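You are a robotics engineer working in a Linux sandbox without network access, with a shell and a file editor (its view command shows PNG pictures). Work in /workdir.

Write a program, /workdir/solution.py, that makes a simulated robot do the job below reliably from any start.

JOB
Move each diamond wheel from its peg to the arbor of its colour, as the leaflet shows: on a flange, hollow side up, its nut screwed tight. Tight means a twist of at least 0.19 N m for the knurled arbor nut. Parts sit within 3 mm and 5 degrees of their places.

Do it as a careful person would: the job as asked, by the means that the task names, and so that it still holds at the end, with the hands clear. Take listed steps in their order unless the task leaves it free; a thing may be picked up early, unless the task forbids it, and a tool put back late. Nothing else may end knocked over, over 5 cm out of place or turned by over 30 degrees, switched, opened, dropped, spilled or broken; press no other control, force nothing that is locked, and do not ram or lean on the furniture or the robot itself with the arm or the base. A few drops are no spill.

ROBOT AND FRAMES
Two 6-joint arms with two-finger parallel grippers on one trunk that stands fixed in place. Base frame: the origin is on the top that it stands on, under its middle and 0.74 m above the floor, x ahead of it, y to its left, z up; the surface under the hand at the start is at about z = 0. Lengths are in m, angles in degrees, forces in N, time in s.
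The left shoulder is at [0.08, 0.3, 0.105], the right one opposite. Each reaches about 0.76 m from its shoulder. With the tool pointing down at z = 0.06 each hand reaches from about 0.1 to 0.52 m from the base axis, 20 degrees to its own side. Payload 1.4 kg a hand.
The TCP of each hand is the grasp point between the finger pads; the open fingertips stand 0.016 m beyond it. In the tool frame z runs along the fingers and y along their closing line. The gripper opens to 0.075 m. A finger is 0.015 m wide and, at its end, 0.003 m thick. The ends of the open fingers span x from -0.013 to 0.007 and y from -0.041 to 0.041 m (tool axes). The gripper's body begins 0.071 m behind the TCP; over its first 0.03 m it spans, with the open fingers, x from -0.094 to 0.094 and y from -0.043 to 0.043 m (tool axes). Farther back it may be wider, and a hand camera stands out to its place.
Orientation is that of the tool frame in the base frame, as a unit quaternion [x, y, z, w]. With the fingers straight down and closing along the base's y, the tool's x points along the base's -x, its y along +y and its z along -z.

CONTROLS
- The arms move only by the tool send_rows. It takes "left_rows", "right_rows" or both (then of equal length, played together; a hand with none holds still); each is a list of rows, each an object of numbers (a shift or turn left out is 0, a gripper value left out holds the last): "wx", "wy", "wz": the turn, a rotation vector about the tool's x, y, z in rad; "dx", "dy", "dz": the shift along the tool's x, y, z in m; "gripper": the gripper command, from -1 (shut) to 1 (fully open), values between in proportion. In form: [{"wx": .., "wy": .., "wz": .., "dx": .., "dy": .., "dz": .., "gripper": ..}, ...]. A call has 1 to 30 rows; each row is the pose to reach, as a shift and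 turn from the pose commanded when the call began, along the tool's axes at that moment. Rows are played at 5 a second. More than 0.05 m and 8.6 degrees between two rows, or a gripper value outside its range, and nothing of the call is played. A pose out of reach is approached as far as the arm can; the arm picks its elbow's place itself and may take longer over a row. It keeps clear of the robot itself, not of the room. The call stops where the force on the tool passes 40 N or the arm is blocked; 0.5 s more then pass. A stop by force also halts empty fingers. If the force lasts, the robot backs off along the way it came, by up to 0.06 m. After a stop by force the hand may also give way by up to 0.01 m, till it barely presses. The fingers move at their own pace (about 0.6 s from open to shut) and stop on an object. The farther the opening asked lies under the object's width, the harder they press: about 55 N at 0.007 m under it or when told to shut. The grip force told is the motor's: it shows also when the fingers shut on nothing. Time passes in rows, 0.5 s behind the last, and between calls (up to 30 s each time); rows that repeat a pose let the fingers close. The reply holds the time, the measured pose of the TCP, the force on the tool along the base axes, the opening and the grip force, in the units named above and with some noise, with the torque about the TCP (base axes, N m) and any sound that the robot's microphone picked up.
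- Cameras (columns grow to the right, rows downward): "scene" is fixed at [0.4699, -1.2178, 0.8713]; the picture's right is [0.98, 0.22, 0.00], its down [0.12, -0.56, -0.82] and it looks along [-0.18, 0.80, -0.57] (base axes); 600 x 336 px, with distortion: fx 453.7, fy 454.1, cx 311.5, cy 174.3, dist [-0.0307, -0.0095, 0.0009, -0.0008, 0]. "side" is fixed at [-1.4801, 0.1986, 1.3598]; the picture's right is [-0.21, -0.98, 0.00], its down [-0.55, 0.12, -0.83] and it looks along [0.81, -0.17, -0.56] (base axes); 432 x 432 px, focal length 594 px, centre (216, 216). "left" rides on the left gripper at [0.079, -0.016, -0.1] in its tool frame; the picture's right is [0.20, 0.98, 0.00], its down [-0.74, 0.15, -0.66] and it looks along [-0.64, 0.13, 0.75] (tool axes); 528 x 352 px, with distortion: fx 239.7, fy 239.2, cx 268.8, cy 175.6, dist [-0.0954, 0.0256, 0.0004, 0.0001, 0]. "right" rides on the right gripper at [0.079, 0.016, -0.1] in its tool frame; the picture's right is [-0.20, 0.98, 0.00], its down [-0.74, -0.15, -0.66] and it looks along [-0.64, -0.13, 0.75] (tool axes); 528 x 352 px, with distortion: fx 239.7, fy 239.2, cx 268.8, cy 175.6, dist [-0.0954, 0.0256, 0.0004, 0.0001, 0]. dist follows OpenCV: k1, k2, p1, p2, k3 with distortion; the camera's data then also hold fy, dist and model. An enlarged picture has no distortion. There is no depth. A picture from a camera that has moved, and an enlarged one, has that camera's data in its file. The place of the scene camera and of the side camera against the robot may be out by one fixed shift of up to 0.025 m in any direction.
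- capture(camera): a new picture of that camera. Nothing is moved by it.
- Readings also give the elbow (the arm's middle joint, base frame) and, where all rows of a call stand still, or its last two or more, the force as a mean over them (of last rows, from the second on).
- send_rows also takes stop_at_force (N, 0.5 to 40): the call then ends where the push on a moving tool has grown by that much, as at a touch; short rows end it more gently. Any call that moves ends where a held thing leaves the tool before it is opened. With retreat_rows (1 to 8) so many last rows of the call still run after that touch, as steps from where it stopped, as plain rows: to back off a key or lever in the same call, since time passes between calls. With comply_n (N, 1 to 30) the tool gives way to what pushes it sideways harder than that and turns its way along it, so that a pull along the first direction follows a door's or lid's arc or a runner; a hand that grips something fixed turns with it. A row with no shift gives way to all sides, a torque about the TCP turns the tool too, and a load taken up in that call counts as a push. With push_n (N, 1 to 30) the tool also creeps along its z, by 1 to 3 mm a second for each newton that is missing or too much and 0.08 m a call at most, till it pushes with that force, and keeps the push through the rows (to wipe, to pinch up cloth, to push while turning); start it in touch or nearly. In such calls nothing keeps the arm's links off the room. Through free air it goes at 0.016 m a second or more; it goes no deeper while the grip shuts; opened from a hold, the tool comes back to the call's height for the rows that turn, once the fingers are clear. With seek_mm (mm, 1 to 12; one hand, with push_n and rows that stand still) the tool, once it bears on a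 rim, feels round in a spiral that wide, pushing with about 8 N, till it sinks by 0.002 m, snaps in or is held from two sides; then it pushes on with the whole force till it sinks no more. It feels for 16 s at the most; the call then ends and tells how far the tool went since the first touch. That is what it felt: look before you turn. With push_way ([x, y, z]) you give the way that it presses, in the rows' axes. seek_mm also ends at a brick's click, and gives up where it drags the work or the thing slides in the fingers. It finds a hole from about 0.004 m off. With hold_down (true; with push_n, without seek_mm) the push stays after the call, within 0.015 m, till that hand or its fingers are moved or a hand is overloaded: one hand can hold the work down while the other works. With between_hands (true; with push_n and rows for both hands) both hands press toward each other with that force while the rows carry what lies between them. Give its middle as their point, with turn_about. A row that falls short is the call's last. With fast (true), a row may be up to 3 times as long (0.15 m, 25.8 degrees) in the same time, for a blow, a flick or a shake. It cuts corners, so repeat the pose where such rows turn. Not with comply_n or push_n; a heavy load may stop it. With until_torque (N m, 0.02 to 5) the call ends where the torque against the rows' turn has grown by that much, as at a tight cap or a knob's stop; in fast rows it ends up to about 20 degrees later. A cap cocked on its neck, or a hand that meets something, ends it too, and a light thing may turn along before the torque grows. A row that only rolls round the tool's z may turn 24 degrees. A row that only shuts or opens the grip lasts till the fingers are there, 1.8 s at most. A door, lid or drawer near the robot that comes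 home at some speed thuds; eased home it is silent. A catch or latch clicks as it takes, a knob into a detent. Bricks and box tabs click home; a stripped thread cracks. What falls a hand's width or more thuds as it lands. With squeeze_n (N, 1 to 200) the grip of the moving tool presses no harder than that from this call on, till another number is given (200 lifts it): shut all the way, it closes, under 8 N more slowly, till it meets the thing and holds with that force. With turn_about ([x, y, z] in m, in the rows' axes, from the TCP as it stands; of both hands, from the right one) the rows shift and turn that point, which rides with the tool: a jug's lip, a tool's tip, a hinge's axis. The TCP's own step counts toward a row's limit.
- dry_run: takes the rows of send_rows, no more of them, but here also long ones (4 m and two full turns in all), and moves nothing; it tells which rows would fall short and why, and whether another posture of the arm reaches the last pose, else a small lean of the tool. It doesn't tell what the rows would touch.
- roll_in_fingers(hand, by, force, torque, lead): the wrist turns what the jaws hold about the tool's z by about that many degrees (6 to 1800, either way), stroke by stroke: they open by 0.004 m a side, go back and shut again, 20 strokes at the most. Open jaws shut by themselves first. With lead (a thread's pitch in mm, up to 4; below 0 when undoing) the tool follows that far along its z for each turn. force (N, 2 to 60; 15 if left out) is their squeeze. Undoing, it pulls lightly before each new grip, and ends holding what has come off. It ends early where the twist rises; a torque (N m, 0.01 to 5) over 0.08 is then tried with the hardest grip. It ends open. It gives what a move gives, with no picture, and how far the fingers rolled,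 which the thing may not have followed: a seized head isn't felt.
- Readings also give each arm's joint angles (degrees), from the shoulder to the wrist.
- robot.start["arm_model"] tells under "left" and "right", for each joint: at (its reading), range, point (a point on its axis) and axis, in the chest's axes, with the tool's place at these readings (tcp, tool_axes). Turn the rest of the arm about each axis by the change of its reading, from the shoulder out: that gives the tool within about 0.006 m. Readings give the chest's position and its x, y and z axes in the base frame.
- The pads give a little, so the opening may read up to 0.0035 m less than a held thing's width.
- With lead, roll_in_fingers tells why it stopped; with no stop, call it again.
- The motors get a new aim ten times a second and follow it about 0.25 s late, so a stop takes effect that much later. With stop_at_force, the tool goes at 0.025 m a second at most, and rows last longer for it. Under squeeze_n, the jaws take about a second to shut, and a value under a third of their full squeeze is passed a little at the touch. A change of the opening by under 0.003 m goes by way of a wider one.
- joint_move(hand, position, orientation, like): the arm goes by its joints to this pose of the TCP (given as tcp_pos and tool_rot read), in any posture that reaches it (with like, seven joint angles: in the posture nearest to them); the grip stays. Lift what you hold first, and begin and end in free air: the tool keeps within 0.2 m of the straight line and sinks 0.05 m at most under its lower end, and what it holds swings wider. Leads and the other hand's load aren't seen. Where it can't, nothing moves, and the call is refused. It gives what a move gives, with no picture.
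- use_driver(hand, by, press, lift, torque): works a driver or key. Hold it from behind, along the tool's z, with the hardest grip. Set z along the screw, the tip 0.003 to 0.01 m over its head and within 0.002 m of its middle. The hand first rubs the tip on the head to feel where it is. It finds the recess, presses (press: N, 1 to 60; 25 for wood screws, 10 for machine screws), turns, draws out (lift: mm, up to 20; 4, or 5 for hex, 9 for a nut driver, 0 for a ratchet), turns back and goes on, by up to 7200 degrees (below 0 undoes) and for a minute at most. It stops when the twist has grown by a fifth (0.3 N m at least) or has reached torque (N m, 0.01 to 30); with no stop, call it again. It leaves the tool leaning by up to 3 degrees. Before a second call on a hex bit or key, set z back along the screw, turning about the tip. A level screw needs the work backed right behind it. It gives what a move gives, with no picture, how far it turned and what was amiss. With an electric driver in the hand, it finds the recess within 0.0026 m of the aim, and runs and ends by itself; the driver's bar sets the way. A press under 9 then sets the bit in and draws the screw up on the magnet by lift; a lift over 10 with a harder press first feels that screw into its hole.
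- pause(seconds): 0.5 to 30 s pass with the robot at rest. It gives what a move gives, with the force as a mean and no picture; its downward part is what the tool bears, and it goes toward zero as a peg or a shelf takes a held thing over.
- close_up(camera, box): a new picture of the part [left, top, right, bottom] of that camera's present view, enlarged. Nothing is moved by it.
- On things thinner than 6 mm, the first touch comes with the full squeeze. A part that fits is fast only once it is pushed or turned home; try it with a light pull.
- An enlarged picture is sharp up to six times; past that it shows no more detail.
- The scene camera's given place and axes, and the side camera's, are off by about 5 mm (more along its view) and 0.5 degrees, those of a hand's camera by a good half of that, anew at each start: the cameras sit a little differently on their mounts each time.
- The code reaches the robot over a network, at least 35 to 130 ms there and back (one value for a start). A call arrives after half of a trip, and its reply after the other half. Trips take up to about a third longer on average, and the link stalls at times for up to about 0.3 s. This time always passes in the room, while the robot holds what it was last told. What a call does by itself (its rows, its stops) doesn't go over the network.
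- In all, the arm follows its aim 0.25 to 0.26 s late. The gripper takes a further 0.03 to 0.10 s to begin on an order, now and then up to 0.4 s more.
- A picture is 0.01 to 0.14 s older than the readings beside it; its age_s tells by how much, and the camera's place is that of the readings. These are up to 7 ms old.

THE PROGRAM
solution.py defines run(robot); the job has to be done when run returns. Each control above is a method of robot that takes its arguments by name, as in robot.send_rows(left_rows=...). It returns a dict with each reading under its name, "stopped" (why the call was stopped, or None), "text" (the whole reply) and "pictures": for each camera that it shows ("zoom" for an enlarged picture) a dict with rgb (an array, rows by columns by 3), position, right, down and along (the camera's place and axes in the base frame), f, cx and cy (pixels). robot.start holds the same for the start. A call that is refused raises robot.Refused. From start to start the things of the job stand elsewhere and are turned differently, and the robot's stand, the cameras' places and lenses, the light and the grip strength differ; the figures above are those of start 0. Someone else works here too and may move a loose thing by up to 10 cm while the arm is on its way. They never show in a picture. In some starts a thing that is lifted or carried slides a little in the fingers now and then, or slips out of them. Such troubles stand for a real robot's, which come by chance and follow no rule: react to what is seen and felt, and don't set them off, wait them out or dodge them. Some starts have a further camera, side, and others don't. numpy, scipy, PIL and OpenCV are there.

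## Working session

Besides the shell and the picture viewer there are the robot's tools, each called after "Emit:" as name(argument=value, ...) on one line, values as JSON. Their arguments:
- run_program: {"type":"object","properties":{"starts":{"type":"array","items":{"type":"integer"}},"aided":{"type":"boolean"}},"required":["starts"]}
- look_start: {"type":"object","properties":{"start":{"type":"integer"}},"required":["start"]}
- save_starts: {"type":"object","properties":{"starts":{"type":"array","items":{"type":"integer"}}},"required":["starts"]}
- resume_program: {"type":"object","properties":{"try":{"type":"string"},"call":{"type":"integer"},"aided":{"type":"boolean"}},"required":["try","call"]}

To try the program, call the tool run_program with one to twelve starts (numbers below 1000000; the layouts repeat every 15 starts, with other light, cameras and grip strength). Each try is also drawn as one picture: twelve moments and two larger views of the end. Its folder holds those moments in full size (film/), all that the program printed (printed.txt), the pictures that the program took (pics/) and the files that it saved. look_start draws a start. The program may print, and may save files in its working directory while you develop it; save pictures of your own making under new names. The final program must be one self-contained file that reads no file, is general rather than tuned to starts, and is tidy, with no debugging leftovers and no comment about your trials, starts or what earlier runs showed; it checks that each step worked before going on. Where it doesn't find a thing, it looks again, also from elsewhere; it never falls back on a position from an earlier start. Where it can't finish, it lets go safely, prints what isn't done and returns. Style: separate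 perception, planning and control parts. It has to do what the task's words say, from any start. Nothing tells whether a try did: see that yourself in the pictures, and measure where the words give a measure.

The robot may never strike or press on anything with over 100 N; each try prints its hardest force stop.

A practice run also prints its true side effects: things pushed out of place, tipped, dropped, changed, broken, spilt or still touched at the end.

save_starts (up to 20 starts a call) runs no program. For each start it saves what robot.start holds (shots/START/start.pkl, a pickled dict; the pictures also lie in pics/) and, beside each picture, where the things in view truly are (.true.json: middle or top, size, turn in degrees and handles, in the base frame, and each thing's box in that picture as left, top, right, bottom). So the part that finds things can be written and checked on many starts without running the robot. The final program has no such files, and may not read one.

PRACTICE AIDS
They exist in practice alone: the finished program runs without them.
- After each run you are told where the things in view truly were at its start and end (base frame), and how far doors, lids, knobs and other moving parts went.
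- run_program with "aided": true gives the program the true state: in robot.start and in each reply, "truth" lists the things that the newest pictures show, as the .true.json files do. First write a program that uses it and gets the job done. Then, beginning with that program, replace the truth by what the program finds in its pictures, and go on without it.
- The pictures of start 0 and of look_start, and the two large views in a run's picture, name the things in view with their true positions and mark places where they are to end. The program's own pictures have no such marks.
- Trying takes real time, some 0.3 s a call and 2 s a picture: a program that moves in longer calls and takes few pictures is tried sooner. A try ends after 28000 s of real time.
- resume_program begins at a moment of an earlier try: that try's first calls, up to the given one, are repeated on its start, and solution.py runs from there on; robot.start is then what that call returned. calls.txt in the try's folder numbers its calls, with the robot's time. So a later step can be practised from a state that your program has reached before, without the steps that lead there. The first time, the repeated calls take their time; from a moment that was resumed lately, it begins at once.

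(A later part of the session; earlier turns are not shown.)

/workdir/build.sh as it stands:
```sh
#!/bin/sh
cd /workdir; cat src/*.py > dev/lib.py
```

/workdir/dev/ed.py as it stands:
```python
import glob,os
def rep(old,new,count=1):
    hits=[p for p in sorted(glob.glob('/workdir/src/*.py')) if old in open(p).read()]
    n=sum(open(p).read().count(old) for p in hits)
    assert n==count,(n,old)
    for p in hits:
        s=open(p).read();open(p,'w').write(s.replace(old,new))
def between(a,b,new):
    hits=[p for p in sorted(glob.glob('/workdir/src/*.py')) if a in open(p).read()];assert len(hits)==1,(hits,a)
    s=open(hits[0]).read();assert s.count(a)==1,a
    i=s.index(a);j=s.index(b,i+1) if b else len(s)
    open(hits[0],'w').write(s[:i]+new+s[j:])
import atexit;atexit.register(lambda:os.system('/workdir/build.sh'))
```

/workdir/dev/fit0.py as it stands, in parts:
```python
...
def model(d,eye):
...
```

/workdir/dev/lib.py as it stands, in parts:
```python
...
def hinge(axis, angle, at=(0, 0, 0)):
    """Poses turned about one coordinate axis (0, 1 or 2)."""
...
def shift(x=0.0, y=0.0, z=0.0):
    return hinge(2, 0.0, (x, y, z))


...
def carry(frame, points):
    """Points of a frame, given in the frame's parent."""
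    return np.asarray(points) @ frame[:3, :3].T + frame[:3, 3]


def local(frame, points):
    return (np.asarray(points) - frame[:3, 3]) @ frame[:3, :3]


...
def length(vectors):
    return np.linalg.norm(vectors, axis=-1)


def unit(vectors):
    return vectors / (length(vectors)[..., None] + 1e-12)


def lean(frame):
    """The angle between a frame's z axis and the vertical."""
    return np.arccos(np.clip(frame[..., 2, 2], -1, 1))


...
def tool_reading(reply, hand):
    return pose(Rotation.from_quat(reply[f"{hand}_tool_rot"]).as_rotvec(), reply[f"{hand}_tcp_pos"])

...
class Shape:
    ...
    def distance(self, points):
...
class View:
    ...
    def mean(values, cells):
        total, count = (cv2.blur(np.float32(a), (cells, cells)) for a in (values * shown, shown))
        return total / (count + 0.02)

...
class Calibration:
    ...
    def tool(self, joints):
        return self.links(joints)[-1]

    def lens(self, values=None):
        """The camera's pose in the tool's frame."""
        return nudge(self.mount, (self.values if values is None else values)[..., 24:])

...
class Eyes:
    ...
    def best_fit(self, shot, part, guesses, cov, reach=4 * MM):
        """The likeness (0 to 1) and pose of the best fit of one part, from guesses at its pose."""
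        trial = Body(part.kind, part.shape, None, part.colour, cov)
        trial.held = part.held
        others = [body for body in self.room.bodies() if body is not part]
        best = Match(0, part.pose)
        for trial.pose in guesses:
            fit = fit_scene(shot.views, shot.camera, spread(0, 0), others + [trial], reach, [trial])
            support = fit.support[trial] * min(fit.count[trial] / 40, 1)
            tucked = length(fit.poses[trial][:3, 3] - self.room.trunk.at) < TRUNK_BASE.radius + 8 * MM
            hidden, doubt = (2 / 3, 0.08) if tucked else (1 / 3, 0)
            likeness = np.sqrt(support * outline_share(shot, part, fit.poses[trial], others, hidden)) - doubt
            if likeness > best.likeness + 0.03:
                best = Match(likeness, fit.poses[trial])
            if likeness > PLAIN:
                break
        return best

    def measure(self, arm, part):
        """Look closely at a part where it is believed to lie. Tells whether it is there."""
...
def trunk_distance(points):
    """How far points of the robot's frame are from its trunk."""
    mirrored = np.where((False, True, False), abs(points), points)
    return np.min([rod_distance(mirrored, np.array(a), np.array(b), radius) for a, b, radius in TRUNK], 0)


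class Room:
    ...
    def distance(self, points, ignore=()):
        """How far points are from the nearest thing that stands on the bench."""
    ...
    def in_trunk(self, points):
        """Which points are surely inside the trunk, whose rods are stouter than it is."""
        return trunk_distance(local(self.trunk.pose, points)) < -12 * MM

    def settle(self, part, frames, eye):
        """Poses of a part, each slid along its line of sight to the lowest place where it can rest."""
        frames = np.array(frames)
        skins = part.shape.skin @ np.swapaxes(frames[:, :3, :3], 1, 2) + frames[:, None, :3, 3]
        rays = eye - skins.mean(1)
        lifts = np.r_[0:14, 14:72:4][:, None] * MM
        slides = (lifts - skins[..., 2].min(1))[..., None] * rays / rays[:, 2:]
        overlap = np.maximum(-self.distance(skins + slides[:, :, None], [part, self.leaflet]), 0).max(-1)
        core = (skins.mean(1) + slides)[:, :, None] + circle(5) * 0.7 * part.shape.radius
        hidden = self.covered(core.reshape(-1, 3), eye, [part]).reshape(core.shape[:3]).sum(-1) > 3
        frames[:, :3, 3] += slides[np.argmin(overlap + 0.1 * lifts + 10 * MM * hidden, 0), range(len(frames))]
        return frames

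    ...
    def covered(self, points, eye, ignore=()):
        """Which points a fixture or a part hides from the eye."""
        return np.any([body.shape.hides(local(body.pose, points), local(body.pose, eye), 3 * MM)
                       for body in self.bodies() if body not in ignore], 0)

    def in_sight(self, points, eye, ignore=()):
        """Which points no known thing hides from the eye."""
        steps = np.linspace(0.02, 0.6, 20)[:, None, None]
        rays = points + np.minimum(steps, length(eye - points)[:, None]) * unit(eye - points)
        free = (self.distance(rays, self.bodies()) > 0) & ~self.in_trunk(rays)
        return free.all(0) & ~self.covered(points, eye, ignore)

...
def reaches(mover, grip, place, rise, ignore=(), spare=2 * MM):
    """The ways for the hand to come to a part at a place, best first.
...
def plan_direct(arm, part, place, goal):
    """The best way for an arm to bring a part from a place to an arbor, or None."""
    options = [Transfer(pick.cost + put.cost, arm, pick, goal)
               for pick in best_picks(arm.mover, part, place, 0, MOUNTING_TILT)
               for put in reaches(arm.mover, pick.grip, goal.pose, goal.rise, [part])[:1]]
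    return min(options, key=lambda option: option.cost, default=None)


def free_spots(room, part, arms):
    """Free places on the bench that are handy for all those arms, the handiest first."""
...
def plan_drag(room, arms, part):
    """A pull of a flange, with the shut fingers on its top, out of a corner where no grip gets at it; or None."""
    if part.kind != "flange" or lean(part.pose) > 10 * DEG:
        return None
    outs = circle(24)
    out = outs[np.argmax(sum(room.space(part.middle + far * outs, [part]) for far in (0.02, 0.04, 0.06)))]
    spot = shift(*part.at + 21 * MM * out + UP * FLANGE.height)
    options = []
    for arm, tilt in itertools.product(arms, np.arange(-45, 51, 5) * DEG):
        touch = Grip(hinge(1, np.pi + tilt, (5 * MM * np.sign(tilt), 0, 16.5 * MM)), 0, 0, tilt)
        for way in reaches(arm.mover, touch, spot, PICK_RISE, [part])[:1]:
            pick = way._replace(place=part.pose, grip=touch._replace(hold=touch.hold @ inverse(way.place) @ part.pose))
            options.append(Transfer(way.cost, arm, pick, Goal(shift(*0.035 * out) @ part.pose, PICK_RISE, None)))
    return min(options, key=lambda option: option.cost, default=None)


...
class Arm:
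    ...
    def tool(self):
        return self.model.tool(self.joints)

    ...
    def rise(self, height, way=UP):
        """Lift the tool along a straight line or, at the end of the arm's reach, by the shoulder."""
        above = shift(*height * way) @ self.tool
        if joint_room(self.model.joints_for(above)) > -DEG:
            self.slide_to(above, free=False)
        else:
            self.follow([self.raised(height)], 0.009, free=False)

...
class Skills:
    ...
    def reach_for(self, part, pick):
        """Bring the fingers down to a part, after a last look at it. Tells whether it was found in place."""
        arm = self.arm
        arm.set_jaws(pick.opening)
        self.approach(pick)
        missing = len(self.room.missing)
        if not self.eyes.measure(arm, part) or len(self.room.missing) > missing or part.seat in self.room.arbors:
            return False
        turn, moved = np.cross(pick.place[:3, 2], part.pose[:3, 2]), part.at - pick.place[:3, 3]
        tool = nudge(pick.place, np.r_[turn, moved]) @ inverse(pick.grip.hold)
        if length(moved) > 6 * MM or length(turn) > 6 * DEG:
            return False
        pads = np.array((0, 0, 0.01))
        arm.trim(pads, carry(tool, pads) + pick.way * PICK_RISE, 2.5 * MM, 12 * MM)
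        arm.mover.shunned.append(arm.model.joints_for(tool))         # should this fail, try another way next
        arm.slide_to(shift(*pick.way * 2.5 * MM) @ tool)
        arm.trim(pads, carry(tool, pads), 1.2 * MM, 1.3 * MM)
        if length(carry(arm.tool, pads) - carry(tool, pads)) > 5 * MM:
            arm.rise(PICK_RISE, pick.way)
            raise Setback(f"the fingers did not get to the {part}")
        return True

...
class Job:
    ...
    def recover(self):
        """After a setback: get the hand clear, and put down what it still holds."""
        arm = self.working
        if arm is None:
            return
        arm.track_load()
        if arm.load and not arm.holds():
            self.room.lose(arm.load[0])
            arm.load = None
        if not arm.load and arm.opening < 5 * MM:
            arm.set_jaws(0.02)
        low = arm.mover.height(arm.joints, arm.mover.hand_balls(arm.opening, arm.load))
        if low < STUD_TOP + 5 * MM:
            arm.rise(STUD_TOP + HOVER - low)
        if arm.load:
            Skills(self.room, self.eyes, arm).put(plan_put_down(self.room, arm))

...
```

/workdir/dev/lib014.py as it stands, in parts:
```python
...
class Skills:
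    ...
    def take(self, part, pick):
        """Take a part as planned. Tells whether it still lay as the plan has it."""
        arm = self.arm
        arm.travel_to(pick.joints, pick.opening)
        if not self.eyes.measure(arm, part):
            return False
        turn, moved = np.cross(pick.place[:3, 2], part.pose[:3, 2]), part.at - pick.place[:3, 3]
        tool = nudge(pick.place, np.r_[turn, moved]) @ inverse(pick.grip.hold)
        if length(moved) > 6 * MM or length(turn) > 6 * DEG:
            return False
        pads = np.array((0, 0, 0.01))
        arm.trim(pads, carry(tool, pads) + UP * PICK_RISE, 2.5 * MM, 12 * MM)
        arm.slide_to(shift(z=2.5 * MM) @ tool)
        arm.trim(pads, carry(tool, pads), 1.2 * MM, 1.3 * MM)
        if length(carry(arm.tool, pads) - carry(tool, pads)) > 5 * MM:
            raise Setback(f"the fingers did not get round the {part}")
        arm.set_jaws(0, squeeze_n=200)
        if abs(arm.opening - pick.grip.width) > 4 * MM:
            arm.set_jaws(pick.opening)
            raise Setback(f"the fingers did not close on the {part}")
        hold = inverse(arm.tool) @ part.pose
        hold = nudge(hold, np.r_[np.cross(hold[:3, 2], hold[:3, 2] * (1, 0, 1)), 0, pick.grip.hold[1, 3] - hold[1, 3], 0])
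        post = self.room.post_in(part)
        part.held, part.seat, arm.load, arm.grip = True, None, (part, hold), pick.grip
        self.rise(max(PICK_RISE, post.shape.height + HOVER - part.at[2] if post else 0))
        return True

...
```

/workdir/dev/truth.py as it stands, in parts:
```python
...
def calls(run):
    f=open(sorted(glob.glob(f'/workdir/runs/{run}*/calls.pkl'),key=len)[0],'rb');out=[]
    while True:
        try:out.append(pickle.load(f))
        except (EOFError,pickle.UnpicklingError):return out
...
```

```bash
cd /workdir && ./br 032_start121 0 900 'LOAD|ident.* 0\.[0-5]|fingers True' | cut -c1-150 | awk 'NR<=75'
```

```text
#124 PLAN flange [-335.4 -99.3 0 ] -> blue arbor 'left', 1.16, 5.0, 0.0, [-84, 8, 109, 59, -4, -47], [-317.9, -69 , 0 ]
#145 PLAN flange [-335.4 -99.3 0 ] -> blue arbor 'left', 1.22, 5.0, 0.0, [-83, 7, 110, 60, -3, -44], [-317.9, -69 , 0 ]
#146 jaws 0.0 0.0
#150 LOSE flange [-335.4 -99.3 0 ] measure ts [-1.2 -0.3 -0 ] tilt 0
#150 MEASURE flange False 0.54 [-335.4 -99.3 0 ] lean 0.0 ts [-1.2 -0.3 -0 ] tilt 0
#155 PRINT the left arm finds no free way.
#172 PLAN flange [-338 -100.7 -0 ] -> blue arbor 'left', 1.41, 5.0, 0.0, [-84, 7, 110, 60, -3, -44], [-320.5, -70.4, -0 ]
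#173 jaws 0.0 0.0
#177 LOSE flange [-338 -100.7 -0 ] measure ts [1.4 1.1 0 ] tilt 0
#177 MEASURE flange False 0.43 [-338 -100.7 -0 ] lean 0.0 ts [1.4 1.1 0 ] tilt 0
#181 ident flange [-278 -122 7] 0 [-338 , -100.7, -0 ], 0.0 ts [1.4 1.1 0 ] tilt 0
#191 PLAN flange [-338.8 -99.1 0 ] -> blue arbor 'left', 1.33, 5.0, 0.0, [-83, 7, 110, 60, -3, -44], [-321.3, -68.7, 0 ]
#192 jaws 0.0 0.0
#196 LOSE flange [-338.8 -99.1 0 ] measure ts [ 2.2 -0.6 -0 ] tilt 0
#196 MEASURE flange False 0.44 [-338.8 -99.1 0 ] lean 0.05 ts [ 2.2 -0.6 -0 ] tilt 0
#200 ident flange [-280 -124 7] 0 [-338.8, -99.1, 0 ], 0.05 ts [ 2.2 -0.6 -0 ] tilt 0
#210 PLAN flange [-338.4 -98.9 0 ] -> blue arbor 'left', 1.31, 5.0, 0.0, [-84, 6, 110, 60, -3, -44], [-320.9, -68.6, 0 ]
#211 jaws 0.0 0.0
#215 LOSE flange [-338.4 -98.9 0 ] measure ts [ 1.8 -0.8 -0 ] tilt 0
#215 MEASURE flange False 0.58 [-338.4 -98.9 0 ] lean 0.07 ts [ 1.8 -0.8 -0 ] tilt 0
#218 ident flange [-276 -124 7] 0 [-338.4, -98.9, 0 ], 0.07 ts [ 1.8 -0.8 -0 ] tilt 0
#229 PLAN flange [-339 -97.8 0 ] -> blue arbor 'left', 1.26, 5.0, 0.0, [-83, 6, 110, 60, -3, -44], [-321.5, -67.5, 0 ]
#230 jaws 0.0 0.0
#234 LOSE flange [-339 -97.8 0 ] measure ts [ 2.4 -1.9 -0 ] tilt 0
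#234 MEASURE flange False 0.51 [-339 -97.8 0 ] lean 0.04 ts [ 2.4 -1.9 -0 ] tilt 0
#238 ident flange [-276 -124 7] 0 [-339 , -97.8, 0 ], 0.04 ts [ 2.4 -1.9 -0 ] tilt 0
#245 ident flange [-366 -270 7] 0 [-339 , -97.8, 0 ], 0.04 ts [ 2.4 -1.9 -0 ] tilt 0
#247 PLAN flange [-338.1 -96.4 0 ] -> blue arbor 'left', 1.14, 5.0, 0.0, [-83, 7, 110, 60, -2, -44], [-320.6, -66.1, 0 ]
#248 jaws 0.0 0.0
#252 LOSE flange [-338.1 -96.4 0 ] measure ts [ 1.5 -3.2 -0 ] tilt 0
#252 MEASURE flange False 0.48 [-338.1 -96.4 0 ] lean 0.09 ts [ 1.5 -3.2 -0 ] tilt 0
#256 ident flange [-282 -126 7] 0 [-338.1, -96.4, 0 ], 0.09 ts [ 1.5 -3.2 -0 ] tilt 0
#274 PLAN flange [-336.4 -96.8 0 ] -> blue arbor 'left', 1.11, 5.0, 0.0, [-83, 6, 110, 60, -2, -44], [-318.9, -66.5, 0 ]
#275 jaws 0.0 0.0
#279 LOSE flange [-336.4 -96.8 0 ] measure ts [-0.1 -2.8 -0 ] tilt 0
#279 MEASURE flange False 0.46 [-336.4 -96.8 0 ] lean 0.01 ts [-0.1 -2.8 -0 ] tilt 0
#298 PLAN flange [-325.8 -136.4 71.2] -> blue arbor 'right', 3.84, -35.0, 75.0, [ 66, -41, 146, 36, -48, -44], [-340, -0, 0]
#307 ident flange [-318.9 -137.5 71.2] 0 [-325.8, -136.4, 71.2], 90.45 ts [-17.7 37.9 -64.2] tilt 0
#307 MEASURE flange True 0.47 [-324.1 -113.2 70.2] lean 92.08 ts [-19 16.1 -62.9] tilt 0
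#307 PLAN flange [-324.1 -113.2 70.2] -> blue arbor 'left', 9.27, 90.0, 36.0, [-59, 8, 111, 70, 38, -78], [-253.9, 43.5, 25 ]
#316 MEASURE flange True 0.69 [-320.1 -124.8 72.8] lean 91.89 ts [-22.9 28.1 -65.6] tilt 0
#316 PLAN flange [-320.1 -124.8 72.8] -> blue arbor 'right', 9.57, -45.0, 75.0, [ 83, -42, 143, 33, -22, -20], [-253.9, 43.5, 25 ]
#325 LOSE flange [-320.1 -124.8 72.8] measure ts [-22.9 28.1 -65.6] tilt 0
#325 MEASURE flange False 0.48 [-320.1 -124.8 72.8] lean 91.89 ts [-22.9 28.1 -65.6] tilt 0
#333 PLAN flange [-338.1 -100.6 0 ] -> blue arbor 'left', 1.4, 5.0, 0.0, [-84, 7, 110, 61, -2, -44], [-320.6, -70.3, 0 ]
#337 jaws 0.0 0.0
#342 LOSE flange [-338.1 -100.6 0 ] measure ts [ 1.5 0.9 -0 ] tilt 0
#342 MEASURE flange False 0.57 [-338.1 -100.6 0 ] lean 0.0 ts [ 1.5 0.9 -0 ] tilt 0
#348 PRINT the left arm finds no free way.
#354 ident flange [-158 -230 7] 0.78 [-160.4, -235.8, 17.6], 58.78 ts [-180.4 131.9 -14.3] tilt 0
#364 PLAN flange [-338.5 -99.6 0 ] -> blue arbor 'left', 1.35, 5.0, 0.0, [-84, 7, 110, 60, -2, -44], [-321 , -69.3, 0 ]
#365 jaws 0.0 0.0
#369 LOSE flange [-338.5 -99.6 0 ] measure ts [ 1.9 -0.1 -0 ] tilt 0
#369 MEASURE flange False 0.46 [-338.5 -99.6 0 ] lean 0.05 ts [ 1.9 -0.1 -0 ] tilt 0
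#373 ident flange [-278 -124 7] 0 [-338.5, -99.6, 0 ], 0.05 ts [ 1.9 -0.1 -0 ] tilt 0
#382 PLAN flange [-339.4 -98 0 ] -> blue arbor 'left', 1.29, 5.0, 0.0, [-83, 6, 110, 60, -2, -44], [-321.9, -67.7, 0 ]
#383 jaws 0.0 0.0
#387 LOSE flange [-339.4 -98 0 ] measure ts [ 2.8 -1.6 -0 ] tilt 0
#387 MEASURE flange False 0.59 [-339.4 -98 0 ] lean 0.03 ts [ 2.8 -1.6 -0 ] tilt 0
#391 ident flange [-276 -126 7] 0 [-339.4, -98 , 0 ], 0.03 ts [ 2.8 -1.6 -0 ] tilt 0
#399 ident flange [-354 -258 7] 0 [-339.4, -98 , 0 ], 0.03 ts [ 2.8 -1.6 -0 ] tilt 0
#401 PLAN flange [-338.3 -99.2 0 ] -> blue arbor 'left', 1.32, 5.0, 0.0, [-84, 7, 110, 60, -2, -44], [-320.8, -68.9, 0 ]
#402 jaws 0.0 0.0
#406 LOSE flange [-338.3 -99.2 0 ] measure ts [ 1.8 -0.5 -0 ] tilt 0
#406 MEASURE flange False 0.54 [-338.3 -99.2 0 ] lean 0.07 ts [ 1.8 -0.5 -0 ] tilt 0
#410 ident flange [-280 -126 7] 0 [-338.3, -99.2, 0 ], 0.07 ts [ 1.8 -0.5 -0 ] tilt 0
#419 PLAN flange [-338.6 -98.2 0 ] -> blue arbor 'left', 1.27, 5.0, 0.0, [-83, 6, 110, 60, -3, -44], [-321.1, -67.9, 0 ]
#420 jaws 0.0 0.0
#424 LOSE flange [-338.6 -98.2 0 ] measure ts [ 2 -1.5 -0 ] tilt 0
#424 MEASURE flange False 0.43 [-338.6 -98.2 0 ] lean 0.02 ts [ 2 -1.5 -0 ] tilt 0
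#437 ident flange [-380 -242 7] 0.78 [-326.8, -143.6, 68.6], 90.71 ts [-16.6 45.8 -61.5] tilt 0
#437 PLAN flange [-326.8 -143.6 68.6] -> blue arbor 'right', 9.79, -45.0, 75.0, [ 82, -40, 142, 35, -28, -29], [-253.9, 43.5, 25 ]
#446 ident flange [-320 -145.5 68.5] 0.78 [-323.6, -152.9, 49 ], 17.23 ts [-11.4 51.8 -48.7] tilt 0
#446 MEASURE flange True 0.75 [-323.6 -152.9 49 ] lean 17.23 ts [-11.4 51.8 -48.7] tilt 0
#446 PLAN flange [-323.6 -152.9 49 ] -> blue arbor None
```

```bash
cd /workdir/runs/032_start121/o && python - <<'P'
import cv2,numpy as np
cv2.imwrite('/tmp/a.png',np.vstack([cv2.imread(f) for f in('0150_measure.jpg','0446_measure.jpg')]))
P
cd /workdir; ./br 032_start121 446 900 'LOAD|ident.* 0\.[0-5]|ident.*\] 0 |fingers True|LOSE|jaws' | cut -c1-120 | grep -v "5.0, 0.0" | grep -v "False" | head -40
```

```text
#446 ident flange [-320 -145.5 68.5] 0.78 [-323.6, -152.9, 49 ], 17.23 ts [-11.4 51.8 -48.7] tilt 0
#446 MEASURE flange True 0.75 [-323.6 -152.9 49 ] lean 17.23 ts [-11.4 51.8 -48.7] tilt 0
#446 PLAN flange [-323.6 -152.9 49 ] -> blue arbor None
#446 PLAN flange [-323.6 -152.9 49 ] -> red arbor None
#446 PLAN flange [-323.6 -152.9 49 ] -> green arbor None
#446 PLAN flange [-343.2 129.2 0 ] -> blue arbor 'right', 0.44, 15.0, 75.0, [74, 49, 50, 64, -3, -1], [130, 0, 28]
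#451 MEASURE flange True 0.82 [-343.5 127.6 1 ] lean 0.04 ts [ 1.3 0.4 -1 ] tilt 0
#473 MEASURE flange True 0.87 [129.6 -0.3 28.2] lean 0.06 seat blue arbor ts [-0.2 0.3 -0.2] tilt 0
#473 PLAN flange [-323.6 -152.9 49 ] -> red arbor None
#473 PLAN flange [-323.6 -152.9 49 ] -> green arbor None
#473 PLAN flange [-259 305.1 0 ] -> red arbor 'left', 1.57, 0.0, 75.0, [ -5, 21, 98, 63, -0, -48], [-280, -20, 0]
#481 ident flange [-259 305.1 7 ] 0.74 [-259.2, 305.7, -0 ], 0.0 ts [ 1.1 -3 0 ] tilt 0
#481 MEASURE flange True 0.79 [-259.2 305.8 -0.2] lean 0.17 ts [ 1.1 -3.1 0.2] tilt 0
#495 MEASURE flange True 0.79 [-280.6 -19.9 -0.6] lean 0.14 ts [1.3 0.1 0.6] tilt 0
#495 PLAN flange [-323.6 -152.9 49 ] -> red arbor None
#495 PLAN flange [-323.6 -152.9 49 ] -> green arbor None
#495 PLAN flange [-280.6 -19.9 -0.6] -> red arbor 'right', 0.01, 0.0, 75.0, [78, 24, 91, 62, -3, -5], [ 0, 0, 28]
#504 MEASURE flange True 0.82 [-280.5 -19.2 0.1] lean 0.18 ts [ 1.2 -0.5 -0.1] tilt 0
#525 MEASURE flange True 0.85 [ 0 -0.2 27.9] lean 0.04 seat red arbor ts [-0 -0.4 0.1] tilt 0
#525 PLAN flange [-323.6 -152.9 49 ] -> green arbor None
#525 PRINT no flange can be brought to its arbor.
#548 ident flange [-326 -82 7] 0.69 [-338.1, -99.1, 0 ], 0.0 ts [ 1.5 -0.5 -0 ] tilt 0
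#575 ident flange [-368 -96 7] 0.66 [-338.4, -99.5, 0 ], 0.0 ts [ 1.8 -0.1 -0 ] tilt 0
#602 ident flange [-190 -44 7] 0.6 [-186.1, -30.1, 12 ], 0.0 ts [-150.4 -69.6 -12 ] tilt 0
#658 ident flange [-182 30 7] 0.67 [-192 , 12.3, 37.4], 89.97 ts [-137.6 -111.5 -30.4] tilt 0
#658 PLAN flange [-192 12.3 37.4] -> green arbor 'left', 4.75, -35.0, 75.0, [-79, -25, 150, 8, -30, -24], [-280, -20, 0]
#663 MEASURE flange True 0.65 [-199.9 4.4 37.2] lean 88.11 ts [-129.7 -103.6 -30.4] tilt 0
#663 PLAN flange [-199.9 4.4 37.2] -> green arbor 'left', 4.55, -35.0, 75.0, [-81, -24, 147, 13, -31, -27], [-280, -20, 
#668 ident flange [-206.9 3.9 37.4] 0.6 [-126.5, -6.2, 12 ], 0.0 ts [126.5 5.6 16 ] tilt 0
#668 MEASURE flange True 0.63 [-198.3 4.6 37.6] lean 93.98 ts [-131.3 -104 -30.1] tilt 0
#668 PLAN flange [-198.3 4.6 37.6] -> green arbor 'left', 7.95, 90.0, 36.0, [-71, 15, 93, 68, -1, 64], [-167, -120, 25]
#673 MEASURE flange True 0.63 [-194.2 4.8 37.9] lean 94.63 ts [-135.5 -103.8 -30.3] tilt 0
#679 PRINT the fingers did not close on the flange.
#775 PLAN flange [-143.1 -0.4 25 ] -> green arbor 'right', 0.37, 0.0, 75.0, [ 71, 11, 108, 63, 14, -79], [-130, 0, 28]
#814 PRINT the left arm finds no free way.
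#848 ident flange [-322 -86 7] 0.75 [-337.6, -98.5, 0 ], 0.0 ts [ 1 -1.2 -0 ] tilt 0
#862 ident flange [170 34 7] 0.61 [146.1, 30.9, 12 ], 0.0 ts [-16.7 -30.9 16 ] tilt 0
#866 ident flange [-190 -48 7] 0.6 [-186.6, -29.8, 12 ], 0.0 ts [-150 -69.8 -12 ] tilt 0
#868 ident flange [-190 -10 7] 0.6 [-188.6, -30.5, 12 ], 0.0 ts [-148 -69.1 -12 ] tilt 0
#888 PRINT the left arm finds no free way.
```

View /tmp/a.png

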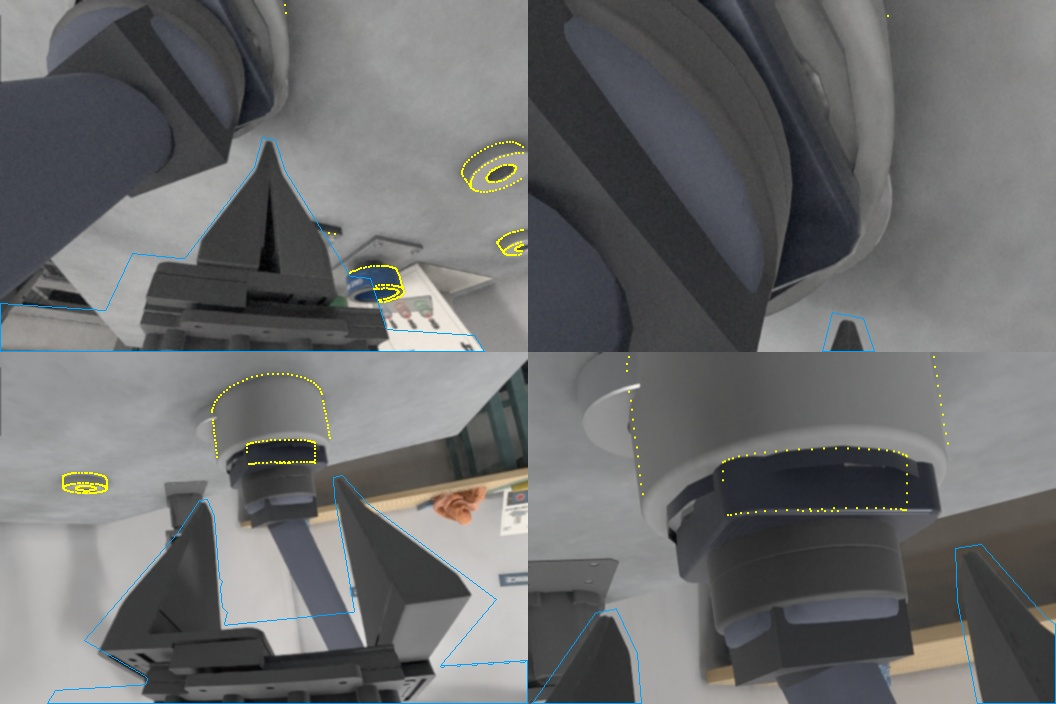

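```bash
cd /workdir/dev && python - <<'P'
from ed import *
rep('''            tucked = length(fit.poses[trial][:3, 3] - self.room.trunk.at) < TRUNK_BASE.radius + 8 * MM
            hidden, doubt = (2 / 3, 0.08) if tucked else (1 / 3, 0)
''','''            hidden, doubt = (2 / 3, 0.08) if self.room.is_tucked(fit.poses[trial]) else (1 / 3, 0)
''')
rep('''        return trunk_distance(local(self.trunk.pose, points)) < -12 * MM
''','''        points = local(self.trunk.pose, points)
        return (trunk_distance(points) < -12 * MM) | (TRUNK_BASE.distance(points) < -3 * MM)

    def is_tucked(self, frame):
        """Whether a part at a pose stands on the bench with a good deal of it under the trunk's base."""
        at = frame[:3, 3] - self.trunk.at
        return lean(frame) < 2 * DEG and abs(at[2]) < 3 * MM and length(at) < TRUNK_BASE.radius + 8 * MM
''')
rep("self.covered(core.reshape(-1, 3), eye, [part])","self.covered(core.reshape(-1, 3), eye, [part, self.trunk])")
rep('''    options = []
    for arm, tilt in itertools.product(arms, np.arange(-45, 51, 5) * DEG):
        touch = Grip(hinge(1, np.pi + tilt, (5 * MM * np.sign(tilt), 0, 16.5 * MM)), 0, 0, tilt)
        for way in reaches(arm.mover, touch, spot, PICK_RISE, [part])[:1]:
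            pick = way._replace(place=part.pose, grip=touch._replace(hold=touch.hold @ inverse(way.place) @ part.pose))
            options.append(Transfer(way.cost, arm, pick, Goal(shift(*0.035 * out) @ part.pose, PICK_RISE, None)))
''','''    rim = part.at + FLANGE.radius * outs[outs @ out > 0.5]
    options, goal = [], Goal(shift(*0.035 * out) @ part.pose, PICK_RISE, None)
    for arm, tilt in itertools.product(arms, np.arange(-45, 51, 5) * DEG):
        touch = Grip(hinge(1, np.pi + tilt, (5 * MM * np.sign(tilt), 0, 16.5 * MM)), 0, 0, tilt)
        for way in reaches(arm.mover, touch, spot, PICK_RISE, [part]):
            pick = way._replace(place=part.pose, grip=touch._replace(hold=touch.hold @ inverse(way.place) @ part.pose))
            eye = (arm.model.tool(way.joints) @ arm.model.lens())[:3, 3]
            options.append(Transfer(way.cost + 8 * np.mean(~room.in_sight(rim, eye, [part])), arm, pick, goal))
''')
rep('''        if not self.eyes.measure(arm, part) or len(self.room.missing) > missing or part.seat in self.room.arbors:
            return False
''','''        if not self.eyes.measure(arm, part):
            arm.mover.shunned.append(pick.joints)                    # it may be hidden from here
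        if len(self.room.missing) > missing or part.seat in self.room.arbors:
            return False
''')
P
```

```text
(no output)
```

Emit:
resume_program(try="029_start121", call=58, aided=true)

```text
start 121: the program ran to its end; ended at 671 s after 403 calls; force stops 0; side effects: none; picture: runs/033_start121/film.png
truly, at the start (base frame, m): backing flange middle [0.102, 0.039, 0.007], turned -13.0 degrees; green diamond wheel middle [0.449, -0.053, 0.038], turned -45.0 degrees; backing flange middle [0.378, 0.241, 0.007], turned -52.0 degrees; red diamond wheel middle [0.541, -0.145, 0.038], turned -45.0 degrees; backing flange middle [0.195, 0.177, 0.007], turned -77.0 degrees; blue diamond wheel middle [0.357, 0.039, 0.038], turned -45.0 degrees; knurled arbor nut middle [0.509, -0.216, 0.022], turned 140.0 degrees; knurled arbor nut middle [0.622, -0.262, 0.022], turned 162.0 degrees; knurled arbor nut middle [0.318, -0.301, 0.022], turned 102.0 degrees; clamp disc middle [0.679, -0.445, 0.013], turned -5.0 degrees; wheel magazine leaflet middle [0.603, 0.018, 0.133], turned -47.0 degrees; grinding segment middle [0.758, -0.55, 0.049], turned 45.0 degrees
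truly, at the end (base frame, m): backing flange middle [0.255, -0.064, 0.035], turned -51.0 degrees; green diamond wheel middle [0.449, -0.053, 0.038], turned -45.0 degrees; backing flange middle [0.347, -0.156, 0.035], turned -113.0 degrees; red diamond wheel middle [0.541, -0.145, 0.038], turned -45.0 degrees; backing flange middle [0.439, -0.248, 0.035], turned -145.0 degrees; blue diamond wheel middle [0.357, 0.039, 0.038], turned -45.0 degrees; knurled arbor nut middle [0.509, -0.216, 0.022], turned 140.0 degrees; knurled arbor nut middle [0.622, -0.262, 0.022], turned 162.0 degrees; knurled arbor nut middle [0.318, -0.301, 0.022], turned 102.0 degrees
the flange did not come along. [166, 225, 303]x3; the left arm finds no free way. [209]x1; the held thing left the tool [241]x1; out of reach. [252, 340, 342, 344]x7; Not done: the wheel of the green arbor. [403]x1; Not done: the wheel of the red arbor. [403]x1; Not done: the wheel of the blue arbor. [403]x1; Not done: the nut of the green arbor. [403]x1; Not done: the nut of the red arbor. [403]x1; Not done: the nut of the blue arbor. [403]x1; calls 403
```

```bash
cd /workdir; ./br 033_start121 100 403 'LOAD|ident.* 0\.[0-5]|ident.*\] 0 |fingers True|jaws' | cut -c1-130 | head -50; W=200 ./lg 033_start121 150 166 "look|ident" | tail -12;  W=200 ./lg 033_start121 336 350 "look|ident"
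```

```text
#130 PLAN flange [-338.3 -101.4 0 ] -> blue arbor 'left', 2.09, -35.0, 0.0, [-67, 28, 98, 77, 27, -47], [-320.8, -71.1, 0 ]
#151 PLAN flange [-338.3 -101.4 0 ] -> blue arbor 'left', 2.29, 40.0, 0.0, [-76, -16, 137, 31, 31, 45], [-320.8, -71.1, 0 ]
#156 ident flange [-338.3 -101.4 7 ] 0.68 [-337.3, -101.4, 0 ], 0.0 ts [ 0.7 1.7 -0 ] tilt 0
#156 MEASURE flange True 0.59 [-337.4 -101 0.2] lean 0.05 ts [ 0.8 1.3 -0.2] tilt 0
#166 LOSE flange [-320.8 -71.1 0 ] measure ts [-14.4 -30 -0 ] tilt 0
#166 MEASURE flange False 0.51 [-320.8 -71.1 0 ] lean 0.03 ts [-14.4 -30 -0 ] tilt 0
#166 PRINT the flange did not come along.
#172 PLAN flange [-343.1 129.1 -0 ] -> blue arbor 'right', 0.44, 15.0, 75.0, [74, 48, 51, 63, -3, -1], [130, 0, 28]
#181 MEASURE flange True 0.82 [-342.4 128.5 1.2] lean 0.02 ts [ 0.2 -0.5 -1.2] tilt 0
#206 MEASURE flange True 0.9 [130.4 0.1 28.3] lean 0.08 seat blue arbor ts [ 0.4 -0 -0.3] tilt 0
#206 PLAN flange [-258.9 304.9 0 ] -> red arbor 'left', 1.55, 0.0, 75.0, [ -5, 22, 96, 64, -1, -41], [-280, -0, 0]
#209 PRINT the left arm finds no free way.
#209 PLAN flange [-336.5 -98 -0 ] -> red arbor 'left', 1.78, -30.0, 0.0, [-70, 27, 96, 80, 22, -40], [-319 , -67.7, -0 ]
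#215 MEASURE flange True 0.46 [-337 -99.1 -0.6] lean 0.03 ts [ 1.8 -1.9 0.6] tilt 0
#225 LOSE flange [-319 -67.7 -0 ] measure ts [-15.5 -32.7 0 ] tilt 0
#225 MEASURE flange False 0.46 [-319 -67.7 -0 ] lean 0.03 ts [-15.5 -32.7 0 ] tilt 0
#225 PRINT the flange did not come along.
#229 PLAN flange [-258.9 304.9 0 ] -> red arbor 'left', 1.65, 0.0, 75.0, [ -3, 18, 101, 62, -1, -69], [-280, -0, 0]
#234 MEASURE flange True 0.7 [-258.1 302.4 0.6] lean 0.18 ts [ 0.1 0.3 -0.6] tilt 0
#241 PRINT the left arm was stopped: held thing left the tool; the commanded pose is now the measured one.
#241 LOSE flange [-229.9 176.7 62.3] recover ts [ 4.4 52 -62.2] tilt 0
#246 PLAN flange [-337.1 -97.9 -0 ] -> red arbor 'left', 1.78, -30.0, 0.0, [-70, 27, 96, 80, 23, -41], [-319.6, -67.5, -0 ]
#251 MEASURE flange True 0.51 [-338 -98 -0.4] lean 0.03 ts [ 3.5 -2.4 0.4] tilt 0
#252 PRINT the left arm was stopped: out of reach.
#255 PLAN flange [-226.8 231.6 0 ] -> red arbor 'right', 1.35, 25.0, 66.2, [58, 51, 48, 53, -3, -2], [ 0, 0, 28]
#264 MEASURE flange True 0.78 [-225.3 230.1 -1.1] lean 0.12 ts [-1 -1.7 1.1] tilt 0
#286 MEASURE flange True 0.8 [ 0.3 0.2 28 ] lean 0.03 seat red arbor ts [ 0.4 -0.2 -0 ] tilt 0
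#286 PLAN flange [-338 -98 -0.4] -> green arbor 'left', 1.96, -35.0, 0.0, [-66, 28, 98, 79, 28, -43], [-320.5, -67.7, -0.4]
#294 MEASURE flange True 0.59 [-337.8 -97.7 -0.7] lean 0.01 ts [ 3.4 -2.6 0.7] tilt 0
#303 LOSE flange [-320.5 -67.7 -0.4] measure ts [-13.3 -30.5 0.4] tilt 0
#303 MEASURE flange False 0.55 [-320.5 -67.7 -0.4] lean 0.03 ts [-13.3 -30.5 0.4] tilt 0
#303 PRINT the flange did not come along.
#308 PLAN flange [-336.4 -96.5 -0 ] -> green arbor 'left', 1.29, -15.0, 0.0, [-85, 26, 90, 80, 4, -7], [-318.9, -66.1, -0 ]
#313 MEASURE flange True 0.52 [-335.6 -99.2 0.4] lean 0.08 ts [ 1.9 0.9 -0.4] tilt 0
#323 MEASURE flange True 0.85 [-325.2 -75.1 -1.4] lean 0.13 ts [0.7 0.2 1.4] tilt 0
#323 PLAN flange [-325.2 -75.1 -1.4] -> green arbor 'right', 2.36, -25.0, 75.0, [ 73, 27, 95, 69, -24, 54], [-130, 0, 28]
#332 MEASURE flange True 0.93 [-324.9 -77.2 -1.7] lean 0.18 ts [0.3 2.3 1.7] tilt 0
#340 PRINT the right arm was stopped: out of reach.
#342 PRINT the right arm was stopped: out of reach.
#344 PRINT the right arm was stopped: out of reach.
#346 PRINT the right arm was stopped: out of reach.
#348 LOSE flange [-324.9 -78 -1.3] let_go ts [1.1 2.4 1.3] tilt 0
#350 PRINT the right arm was stopped: out of reach.
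#352 PLAN flange [-324.8 -76.4 -0 ] -> green arbor 'right', 2.41, -30.0, 75.0, [ 72, 34, 87, 77, -26, 44], [-130, 0, 28]
#358 MEASURE flange True 0.9 [-324.4 -76.3 -2.1] lean 0.12 ts [0.5 0.7 2.1] tilt 0
#364 PRINT the right arm was stopped: out of reach.
#375 MEASURE flange True 0.92 [-277.5 -18.2 -2.1] lean 0.09 ts [0.3 0.6 2.1] tilt 0
#375 PLAN flange [-277.5 -18.2 -2.1] -> green arbor 'right', 0.27, 0.0, 75.0, [77, 24, 91, 62, -3, 1], [-130, 0, 28]
#380 MEASURE flange True 0.77 [-278.2 -17.3 -1 ] lean 0.09 ts [ 1 -0.4 1 ] tilt 0
#399 MEASURE flange True 0.91 [-129.9 -0.4 28 ] lean 0.05 seat green arbor ts [ 0.5 0.4 -0 ] tilt 0
#157 t197  mv l [ 0.1 3.4 4.7 -8. -0.1 -0.3] err [-0. -0. -0.3 0.3 -0. -0.1] [ 0.1 -0.4 1.2] F [0.6, -1.1, 0.1] tw 0.01 w 0.0
#158 t199  mv l [0. 0.9 0. 0. 0. 0. ] err [-0.1 -0.4 -0.1 0.1 -0. 0. ] [ 0.3 -0.5 2. ] F [1.0, 1.7, 0.5] tw 0.01 w 0.0
#159 t201  mv l [0. 0.4 0. 0. 0. 0. ] err [-0. -0.4 0. -0.1 -0. -0. ] [ 0.5 -0.5 1.8] F [-0.4, 2.4, -0.2] tw -0.03 w 0.0
#160 t203  mv l [0. 0.4 0. 0. 0. 0. ] err [ 0. -0.4 -0. -0. 0.1 -0. ] [ 0.4 -0.6 1.8] F [1.9, 0.6, 1.1] tw 0.02 w 0.0
#161 t205  mv l [0. 0.4 0. 0. 0. 0. ] err [-0. -0.3 -0. -0. -0. -0. ] [ 0.4 -0.3 1.5] F [1.0, 1.2, 2.2] tw 0.03 w 0.0
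#161 t205  trim None [-0.4 -0.7 1.6]
#161 t205 == drag
#164 t215  mv l [ 0.2 -4.1 -4.9 9.1 0.1 0.3] err [ 0. -0.3 0.2 -0. 0.7 0.2] [-1.6 -1.3 1.2] F [-0.7, 3.1, 0.3] tw 0.05 w 0.0
#166 t215  LOSE flange [-320.8 -71.1 0. ] measure true-seen [-14.4 -30. -0. ] tilt 0 yaw -10.0
#166 t215 MEASURE flange False 0.51 [-320.8 -71.1 0. ] moved [0. 0. 0.] lean 0.03 seat None true-seen [-14.4 -30. -0. ] tilt 0 yaw -10.0
#166 t215 PRINT Setback: the flange did not come along.
#166 t215 STEP
#336 t575  mv r [ 0. 0. 0. -0.4 0. 0. ] err [-0. 0. 0. 0.3 -0. 0. ] [ 0.4 -1.1 0.5] F [1.0, 1.5, -1.6] tw -0.0 w 74.9
#337 t577  mv r [ 0. 0. 0. -0.3 0. 0. ] err [-0.1 -0. -0. 0.3 0.1 -0.1] [ 1.2 -0.1 0.5] F [0.9, 2.3, 0.6] tw 0.04 w 74.9
#338 t579  mv r [ 0. 0.3 0. 0. -0.6 0. ] err [-0. -0.1 -0. 0. 0.3 0. ] [0.6 0.5 0.1] F [-1.3, -2.4, -1.2] tw -0.01 w 74.9
#338 t579  trim None [ 1. -0.1 0.4]
#338 t579 == take
#339 t581  jaws 0.0 48.6
#340 t582 PRINT Setback: the right arm was stopped: out of reach.
#340 t582 STEP
#342 t583 PRINT Setback: the right arm was stopped: out of reach.
#342 t583 STEP
#344 t585 PRINT Setback: the right arm was stopped: out of reach.
#344 t585 STEP
#346 t587 PRINT Setback: the right arm was stopped: out of reach.
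#348 t588  jaws 75.0 74.6
#348 t588  LOSE flange [-324.9 -78. -1.3] let_go true-seen [1.1 2.4 1.3] tilt 0 yaw -7.0
#348 t588 STEP
#350 t590 PRINT Setback: the right arm was stopped: out of reach.
#350 t590 STEP flange
```

```bash
cd /workdir/dev; cat > t2.py <<'P'
from lib import *
import truth as TR
np.set_printoptions(suppress=True,precision=1,linewidth=200)
C=TR.calls('033_start121')
for n in [161,162,163,220,221,298,299,318,319,339,340,341,342,350,364,365,366]:
    k,kw,r=C[n]
    if isinstance(r,str):print(n,k,r[:200]);continue
    h='left' if n<330 else 'right'
    t=r['text'];i=t.find('time')
    print(n,k,np.array(r[h+'_tcp_pos'])*1e3,carry(tool_reading(r,h),(0,0,.016))*1e3,r[h+'_force'],t[:i][:330].replace('\n',' '))
P
python t2.py
```

```text
161 send_rows [66.7 22.5 33.9] [60.1 14.5 21.7] [1.0, 1.2, 2.2] 
162 send_rows [103.4  26.3  17.2] [95.7 17.7  6.1] [-9.2, 2.7, 5.4] 
163 joint_move [101.6  25.9  18.3] [93.7 17.3  7.3] [-1.1, 1.4, 1.1] 
220 send_rows [64.9 20.2 40.5] [57.  23.4 27. ] [-1.7, 5.0, 1.4] 
221 send_rows [104.6  38.3  25.8] [95.9 41.7 12.8] [-11.3, 5.8, 5.4] 
298 send_rows [65.9 20.4 40.3] [56.6 22.9 27.5] [0.2, 1.6, 0.4] 
299 send_rows [101.5  29.5  30.5] [92.  32.  17.9] [-14.7, 4.6, 7.8] 
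318 send_rows [66.7 21.  41.2] [65.4 25.1 25.8] [-0.3, -0.3, 2.2] 
319 send_rows [120.5  39.8  30.6] [118.9  44.2  15.3] [0.2, -5.7, 1.7] 
339 send_rows [58.7 27.8 26.6] [51.4 26.9 12.4] [-0.6, -0.5, 1.0] 
340 send_rows [58.8 28.  27.2] [51.5 27.1 13. ] [0.2, 0.3, -3.5] 
341 joint_move [58.4 27.9 26.7] [51.1 27.  12.5] [-1.1, -0.1, 0.3] 
342 send_rows [58.2 28.  27.1] [50.9 27.1 12.9] [-0.5, 0.2, -3.2] 
350 send_rows [57.4 26.4 32.4] [50.1 25.4 18.2] [-0.3, -0.3, -4.2] 
364 send_rows [68.7 23.5 45.9] [61.9 21.4 31.6] [3.4, 6.5, -2.6] 
365 joint_move [69.1 23.  44.9] [62.3 20.9 30.6] [-0.5, -0.1, -1.3] 
366 send_rows [ 71.   25.1 107.4] [64.3 23.2 93. ] [0.6, -0.5, -2.4] 
```

```bash
cd /workdir/dev; python - <<'P'
import truth as TR,re
C=TR.calls('033_start121')
for n in [162,221,319,340,364]:
    t=C[n][2]['text'];print(n,[l[:420] for l in t.split('\n') if not re.match(r'(left_|right_|chest|time)',l)])
P
cd ../runs/033_start121/o; python - <<'P'
import cv2,numpy as np
cv2.imwrite('/tmp/a.png',np.vstack([cv2.imread(f) for f in('0215_measure.jpg','0313_measure.jpg')]))
P
cd /workdir; W=170 ./lg 033_start121 216 221 "look|ident"; W=170 ./lg 033_start121 314 319 "look|ident"
```

```text
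162 ["left joints allow a turn about the tool's z of: [50.0, -190.0]"]
221 ["left joints allow a turn about the tool's z of: [150.0, -80.0]"]
319 ["left joints allow a turn about the tool's z of: [120.0, -120.0]"]
340 ["right hand out of reach, approached as far as the arm can: row 1 (row 1: the arm would meet the robot's body; short by 0.007 m and 0.0 degrees)", "right joints allow a turn about the tool's z of: [0.0, -20.0]"]
364 ["right hand out of reach, approached as far as the arm can: row 3 (row 3: the arm would meet the robot's body; short by 0.01 m and 5.0 degrees)", "right joints allow a turn about the tool's z of: [30.0, 0.0]"]
#216 t325  mv l [ 0. 0. 0. -1.1 0. 0. ] err [ 0. 0.1 -0.1 -0.2 0.1 -0. ] [ 0.8 -0.5 -0.3] F [-1.3, 1.5, -0.6] tw 0.0 w 0.0
#216 t325  trim None [ 0.4 0.9 -4.5]
#217 t328  mv l [-0.3 2.4 2.5 -4.8 0.1 -0.1] err [ 0.1 -0.2 0.1 -0.2 -0. -0. ] [0.6 0.2 0.3] F [-0.7, 1.0, 1.2] tw 0.01 w 0.0
#218 t330  mv l [0. 0.7 0. 0. 0. 0. ] err [-0. -0.4 -0.1 0.1 -0. 0.2] [ 0.5 -0.3 2. ] F [-0.1, 0.4, 1.8] tw -0.02 w 0.0
#219 t332  mv l [0. 0.4 0. 0. 0. 0. ] err [-0. -0.5 0. -0. 0. -0. ] [ 0.3 -0.4 1.9] F [-0.4, 0.2, 1.3] tw 0.05 w 0.0
#220 t334  mv l [0. 0.4 0. 0. 0. 0. ] err [ 0.1 -0.2 0.1 0.1 0.5 0. ] [-0.5 -0.7 1.6] F [-1.7, 5.0, 1.4] tw 0.07 w 0.0
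#220 t334  trim None [-0.8 -0.3 1.7]
#220 t334 == drag
#314 t526  mv l [0. 0. 0. 0.8 0. 0. ] err [ 0. 0. -0.1 0.2 0. -0. ] [-0.4 0.2 0.3] F [-0.5, 0.6, 0.8] tw -0.04 w 0.0
#314 t526  trim None [-1. 0.6 -2.7]
#315 t528  mv l [-0.3 1.4 3.9 -5.9 -0.5 -0.5] err [-0.1 0.3 -0.3 0. 0.1 -0.1] [ 0.1 -1.4 -0.5] F [-0.1, -2.1, 1.4] tw 0.04 w 0.0
#316 t530  mv l [0. 0.4 0. 0. 0. 0. ] err [ 0. -0.4 0. -0. -0. 0. ] [ 0.5 -0.2 1.9] F [-0.7, 3.9, -0.1] tw 0.01 w 0.0
#317 t532  mv l [0. 0.4 0. 0. 0. 0. ] err [ 0. -0.4 0. -0. 0. 0. ] [ 0.4 -0.4 1.8] F [0.4, -0.1, 1.9] tw -0.03 w 0.0
#318 t534  mv l [0. 0.4 0. 0. 0. 0. ] err [ 0.1 -0.4 0. -0. -0. -0. ] [ 0.6 -0.1 1.8] F [-0.3, -0.3, 2.2] tw -0.0 w 0.0
#318 t534  trim None [ 0.4 -0.9 1.7]
#318 t534 == drag
```

View /tmp/a.png

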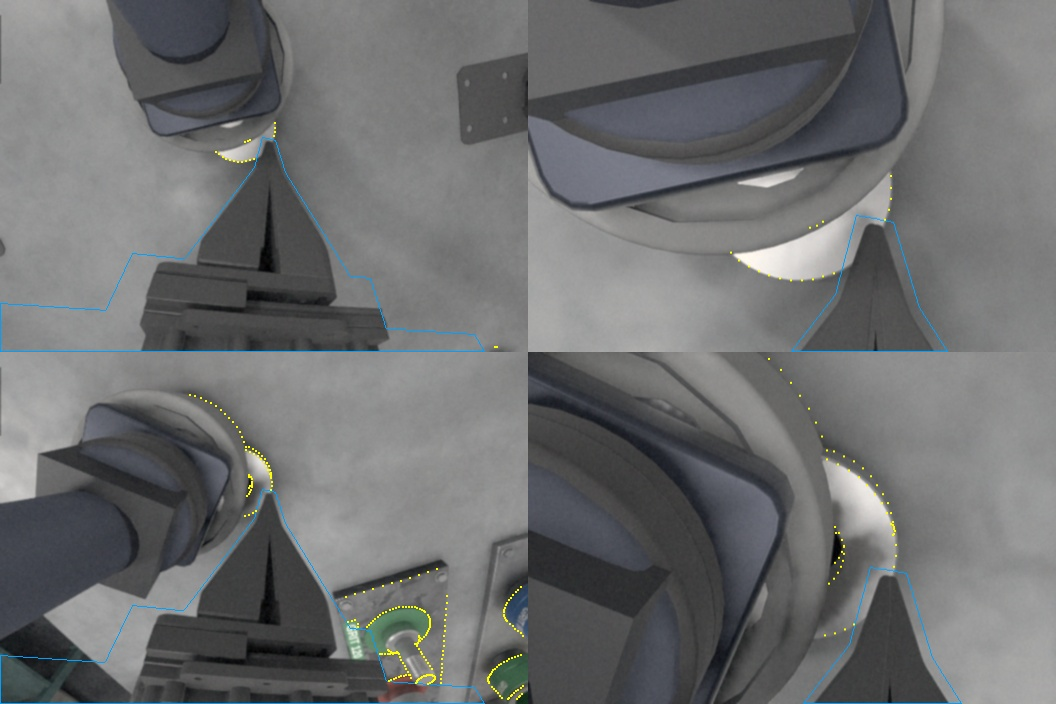

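```bash
cd /workdir/dev && python - <<'P'
from ed import *
between('''    spot = shift(*part.at + 21 * MM * out''','''    return min(options, key=lambda option: option.cost, default=None)


def plan_transfer''','''    rim = part.at + FLANGE.radius * outs[outs @ out > 0.5]
    options, goal = [], Goal(shift(*0.035 * out) @ part.pose, PICK_RISE, None)
    for arm, tilt, inset in itertools.product(arms, np.arange(-45, 51, 5) * DEG, (4 * MM, 8 * MM)):
        touch = Grip(hinge(1, np.pi + tilt, (5 * MM * np.sign(tilt), 0, 16.5 * MM)), 0, 0, tilt)
        spot = shift(*part.at + (FLANGE.radius - inset) * out + UP * FLANGE.height)
        for way in reaches(arm.mover, touch, spot, PICK_RISE, [part]):
            pick = way._replace(place=part.pose, grip=touch._replace(hold=touch.hold @ inverse(way.place) @ part.pose))
            hidden = ~room.in_sight(rim, (arm.model.tool(way.joints) @ arm.model.lens())[:3, 3], [part])
            options.append(Transfer(way.cost + 8 * hidden.mean() - inset / (3 * MM), arm, pick, goal))
''')
rep('''        if low < STUD_TOP + 5 * MM:
            arm.rise(STUD_TOP + HOVER - low)
''','''        if low < STUD_TOP + 5 * MM:
            off_trunk = (arm.tool[:3, 3] - self.room.trunk.at) * (1, 1, 0)
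            arm.rise(STUD_TOP + HOVER - low, UP + 0.35 * unit(off_trunk) * (length(off_trunk) < 0.09))
''')
P
```

```text
(no output)
```

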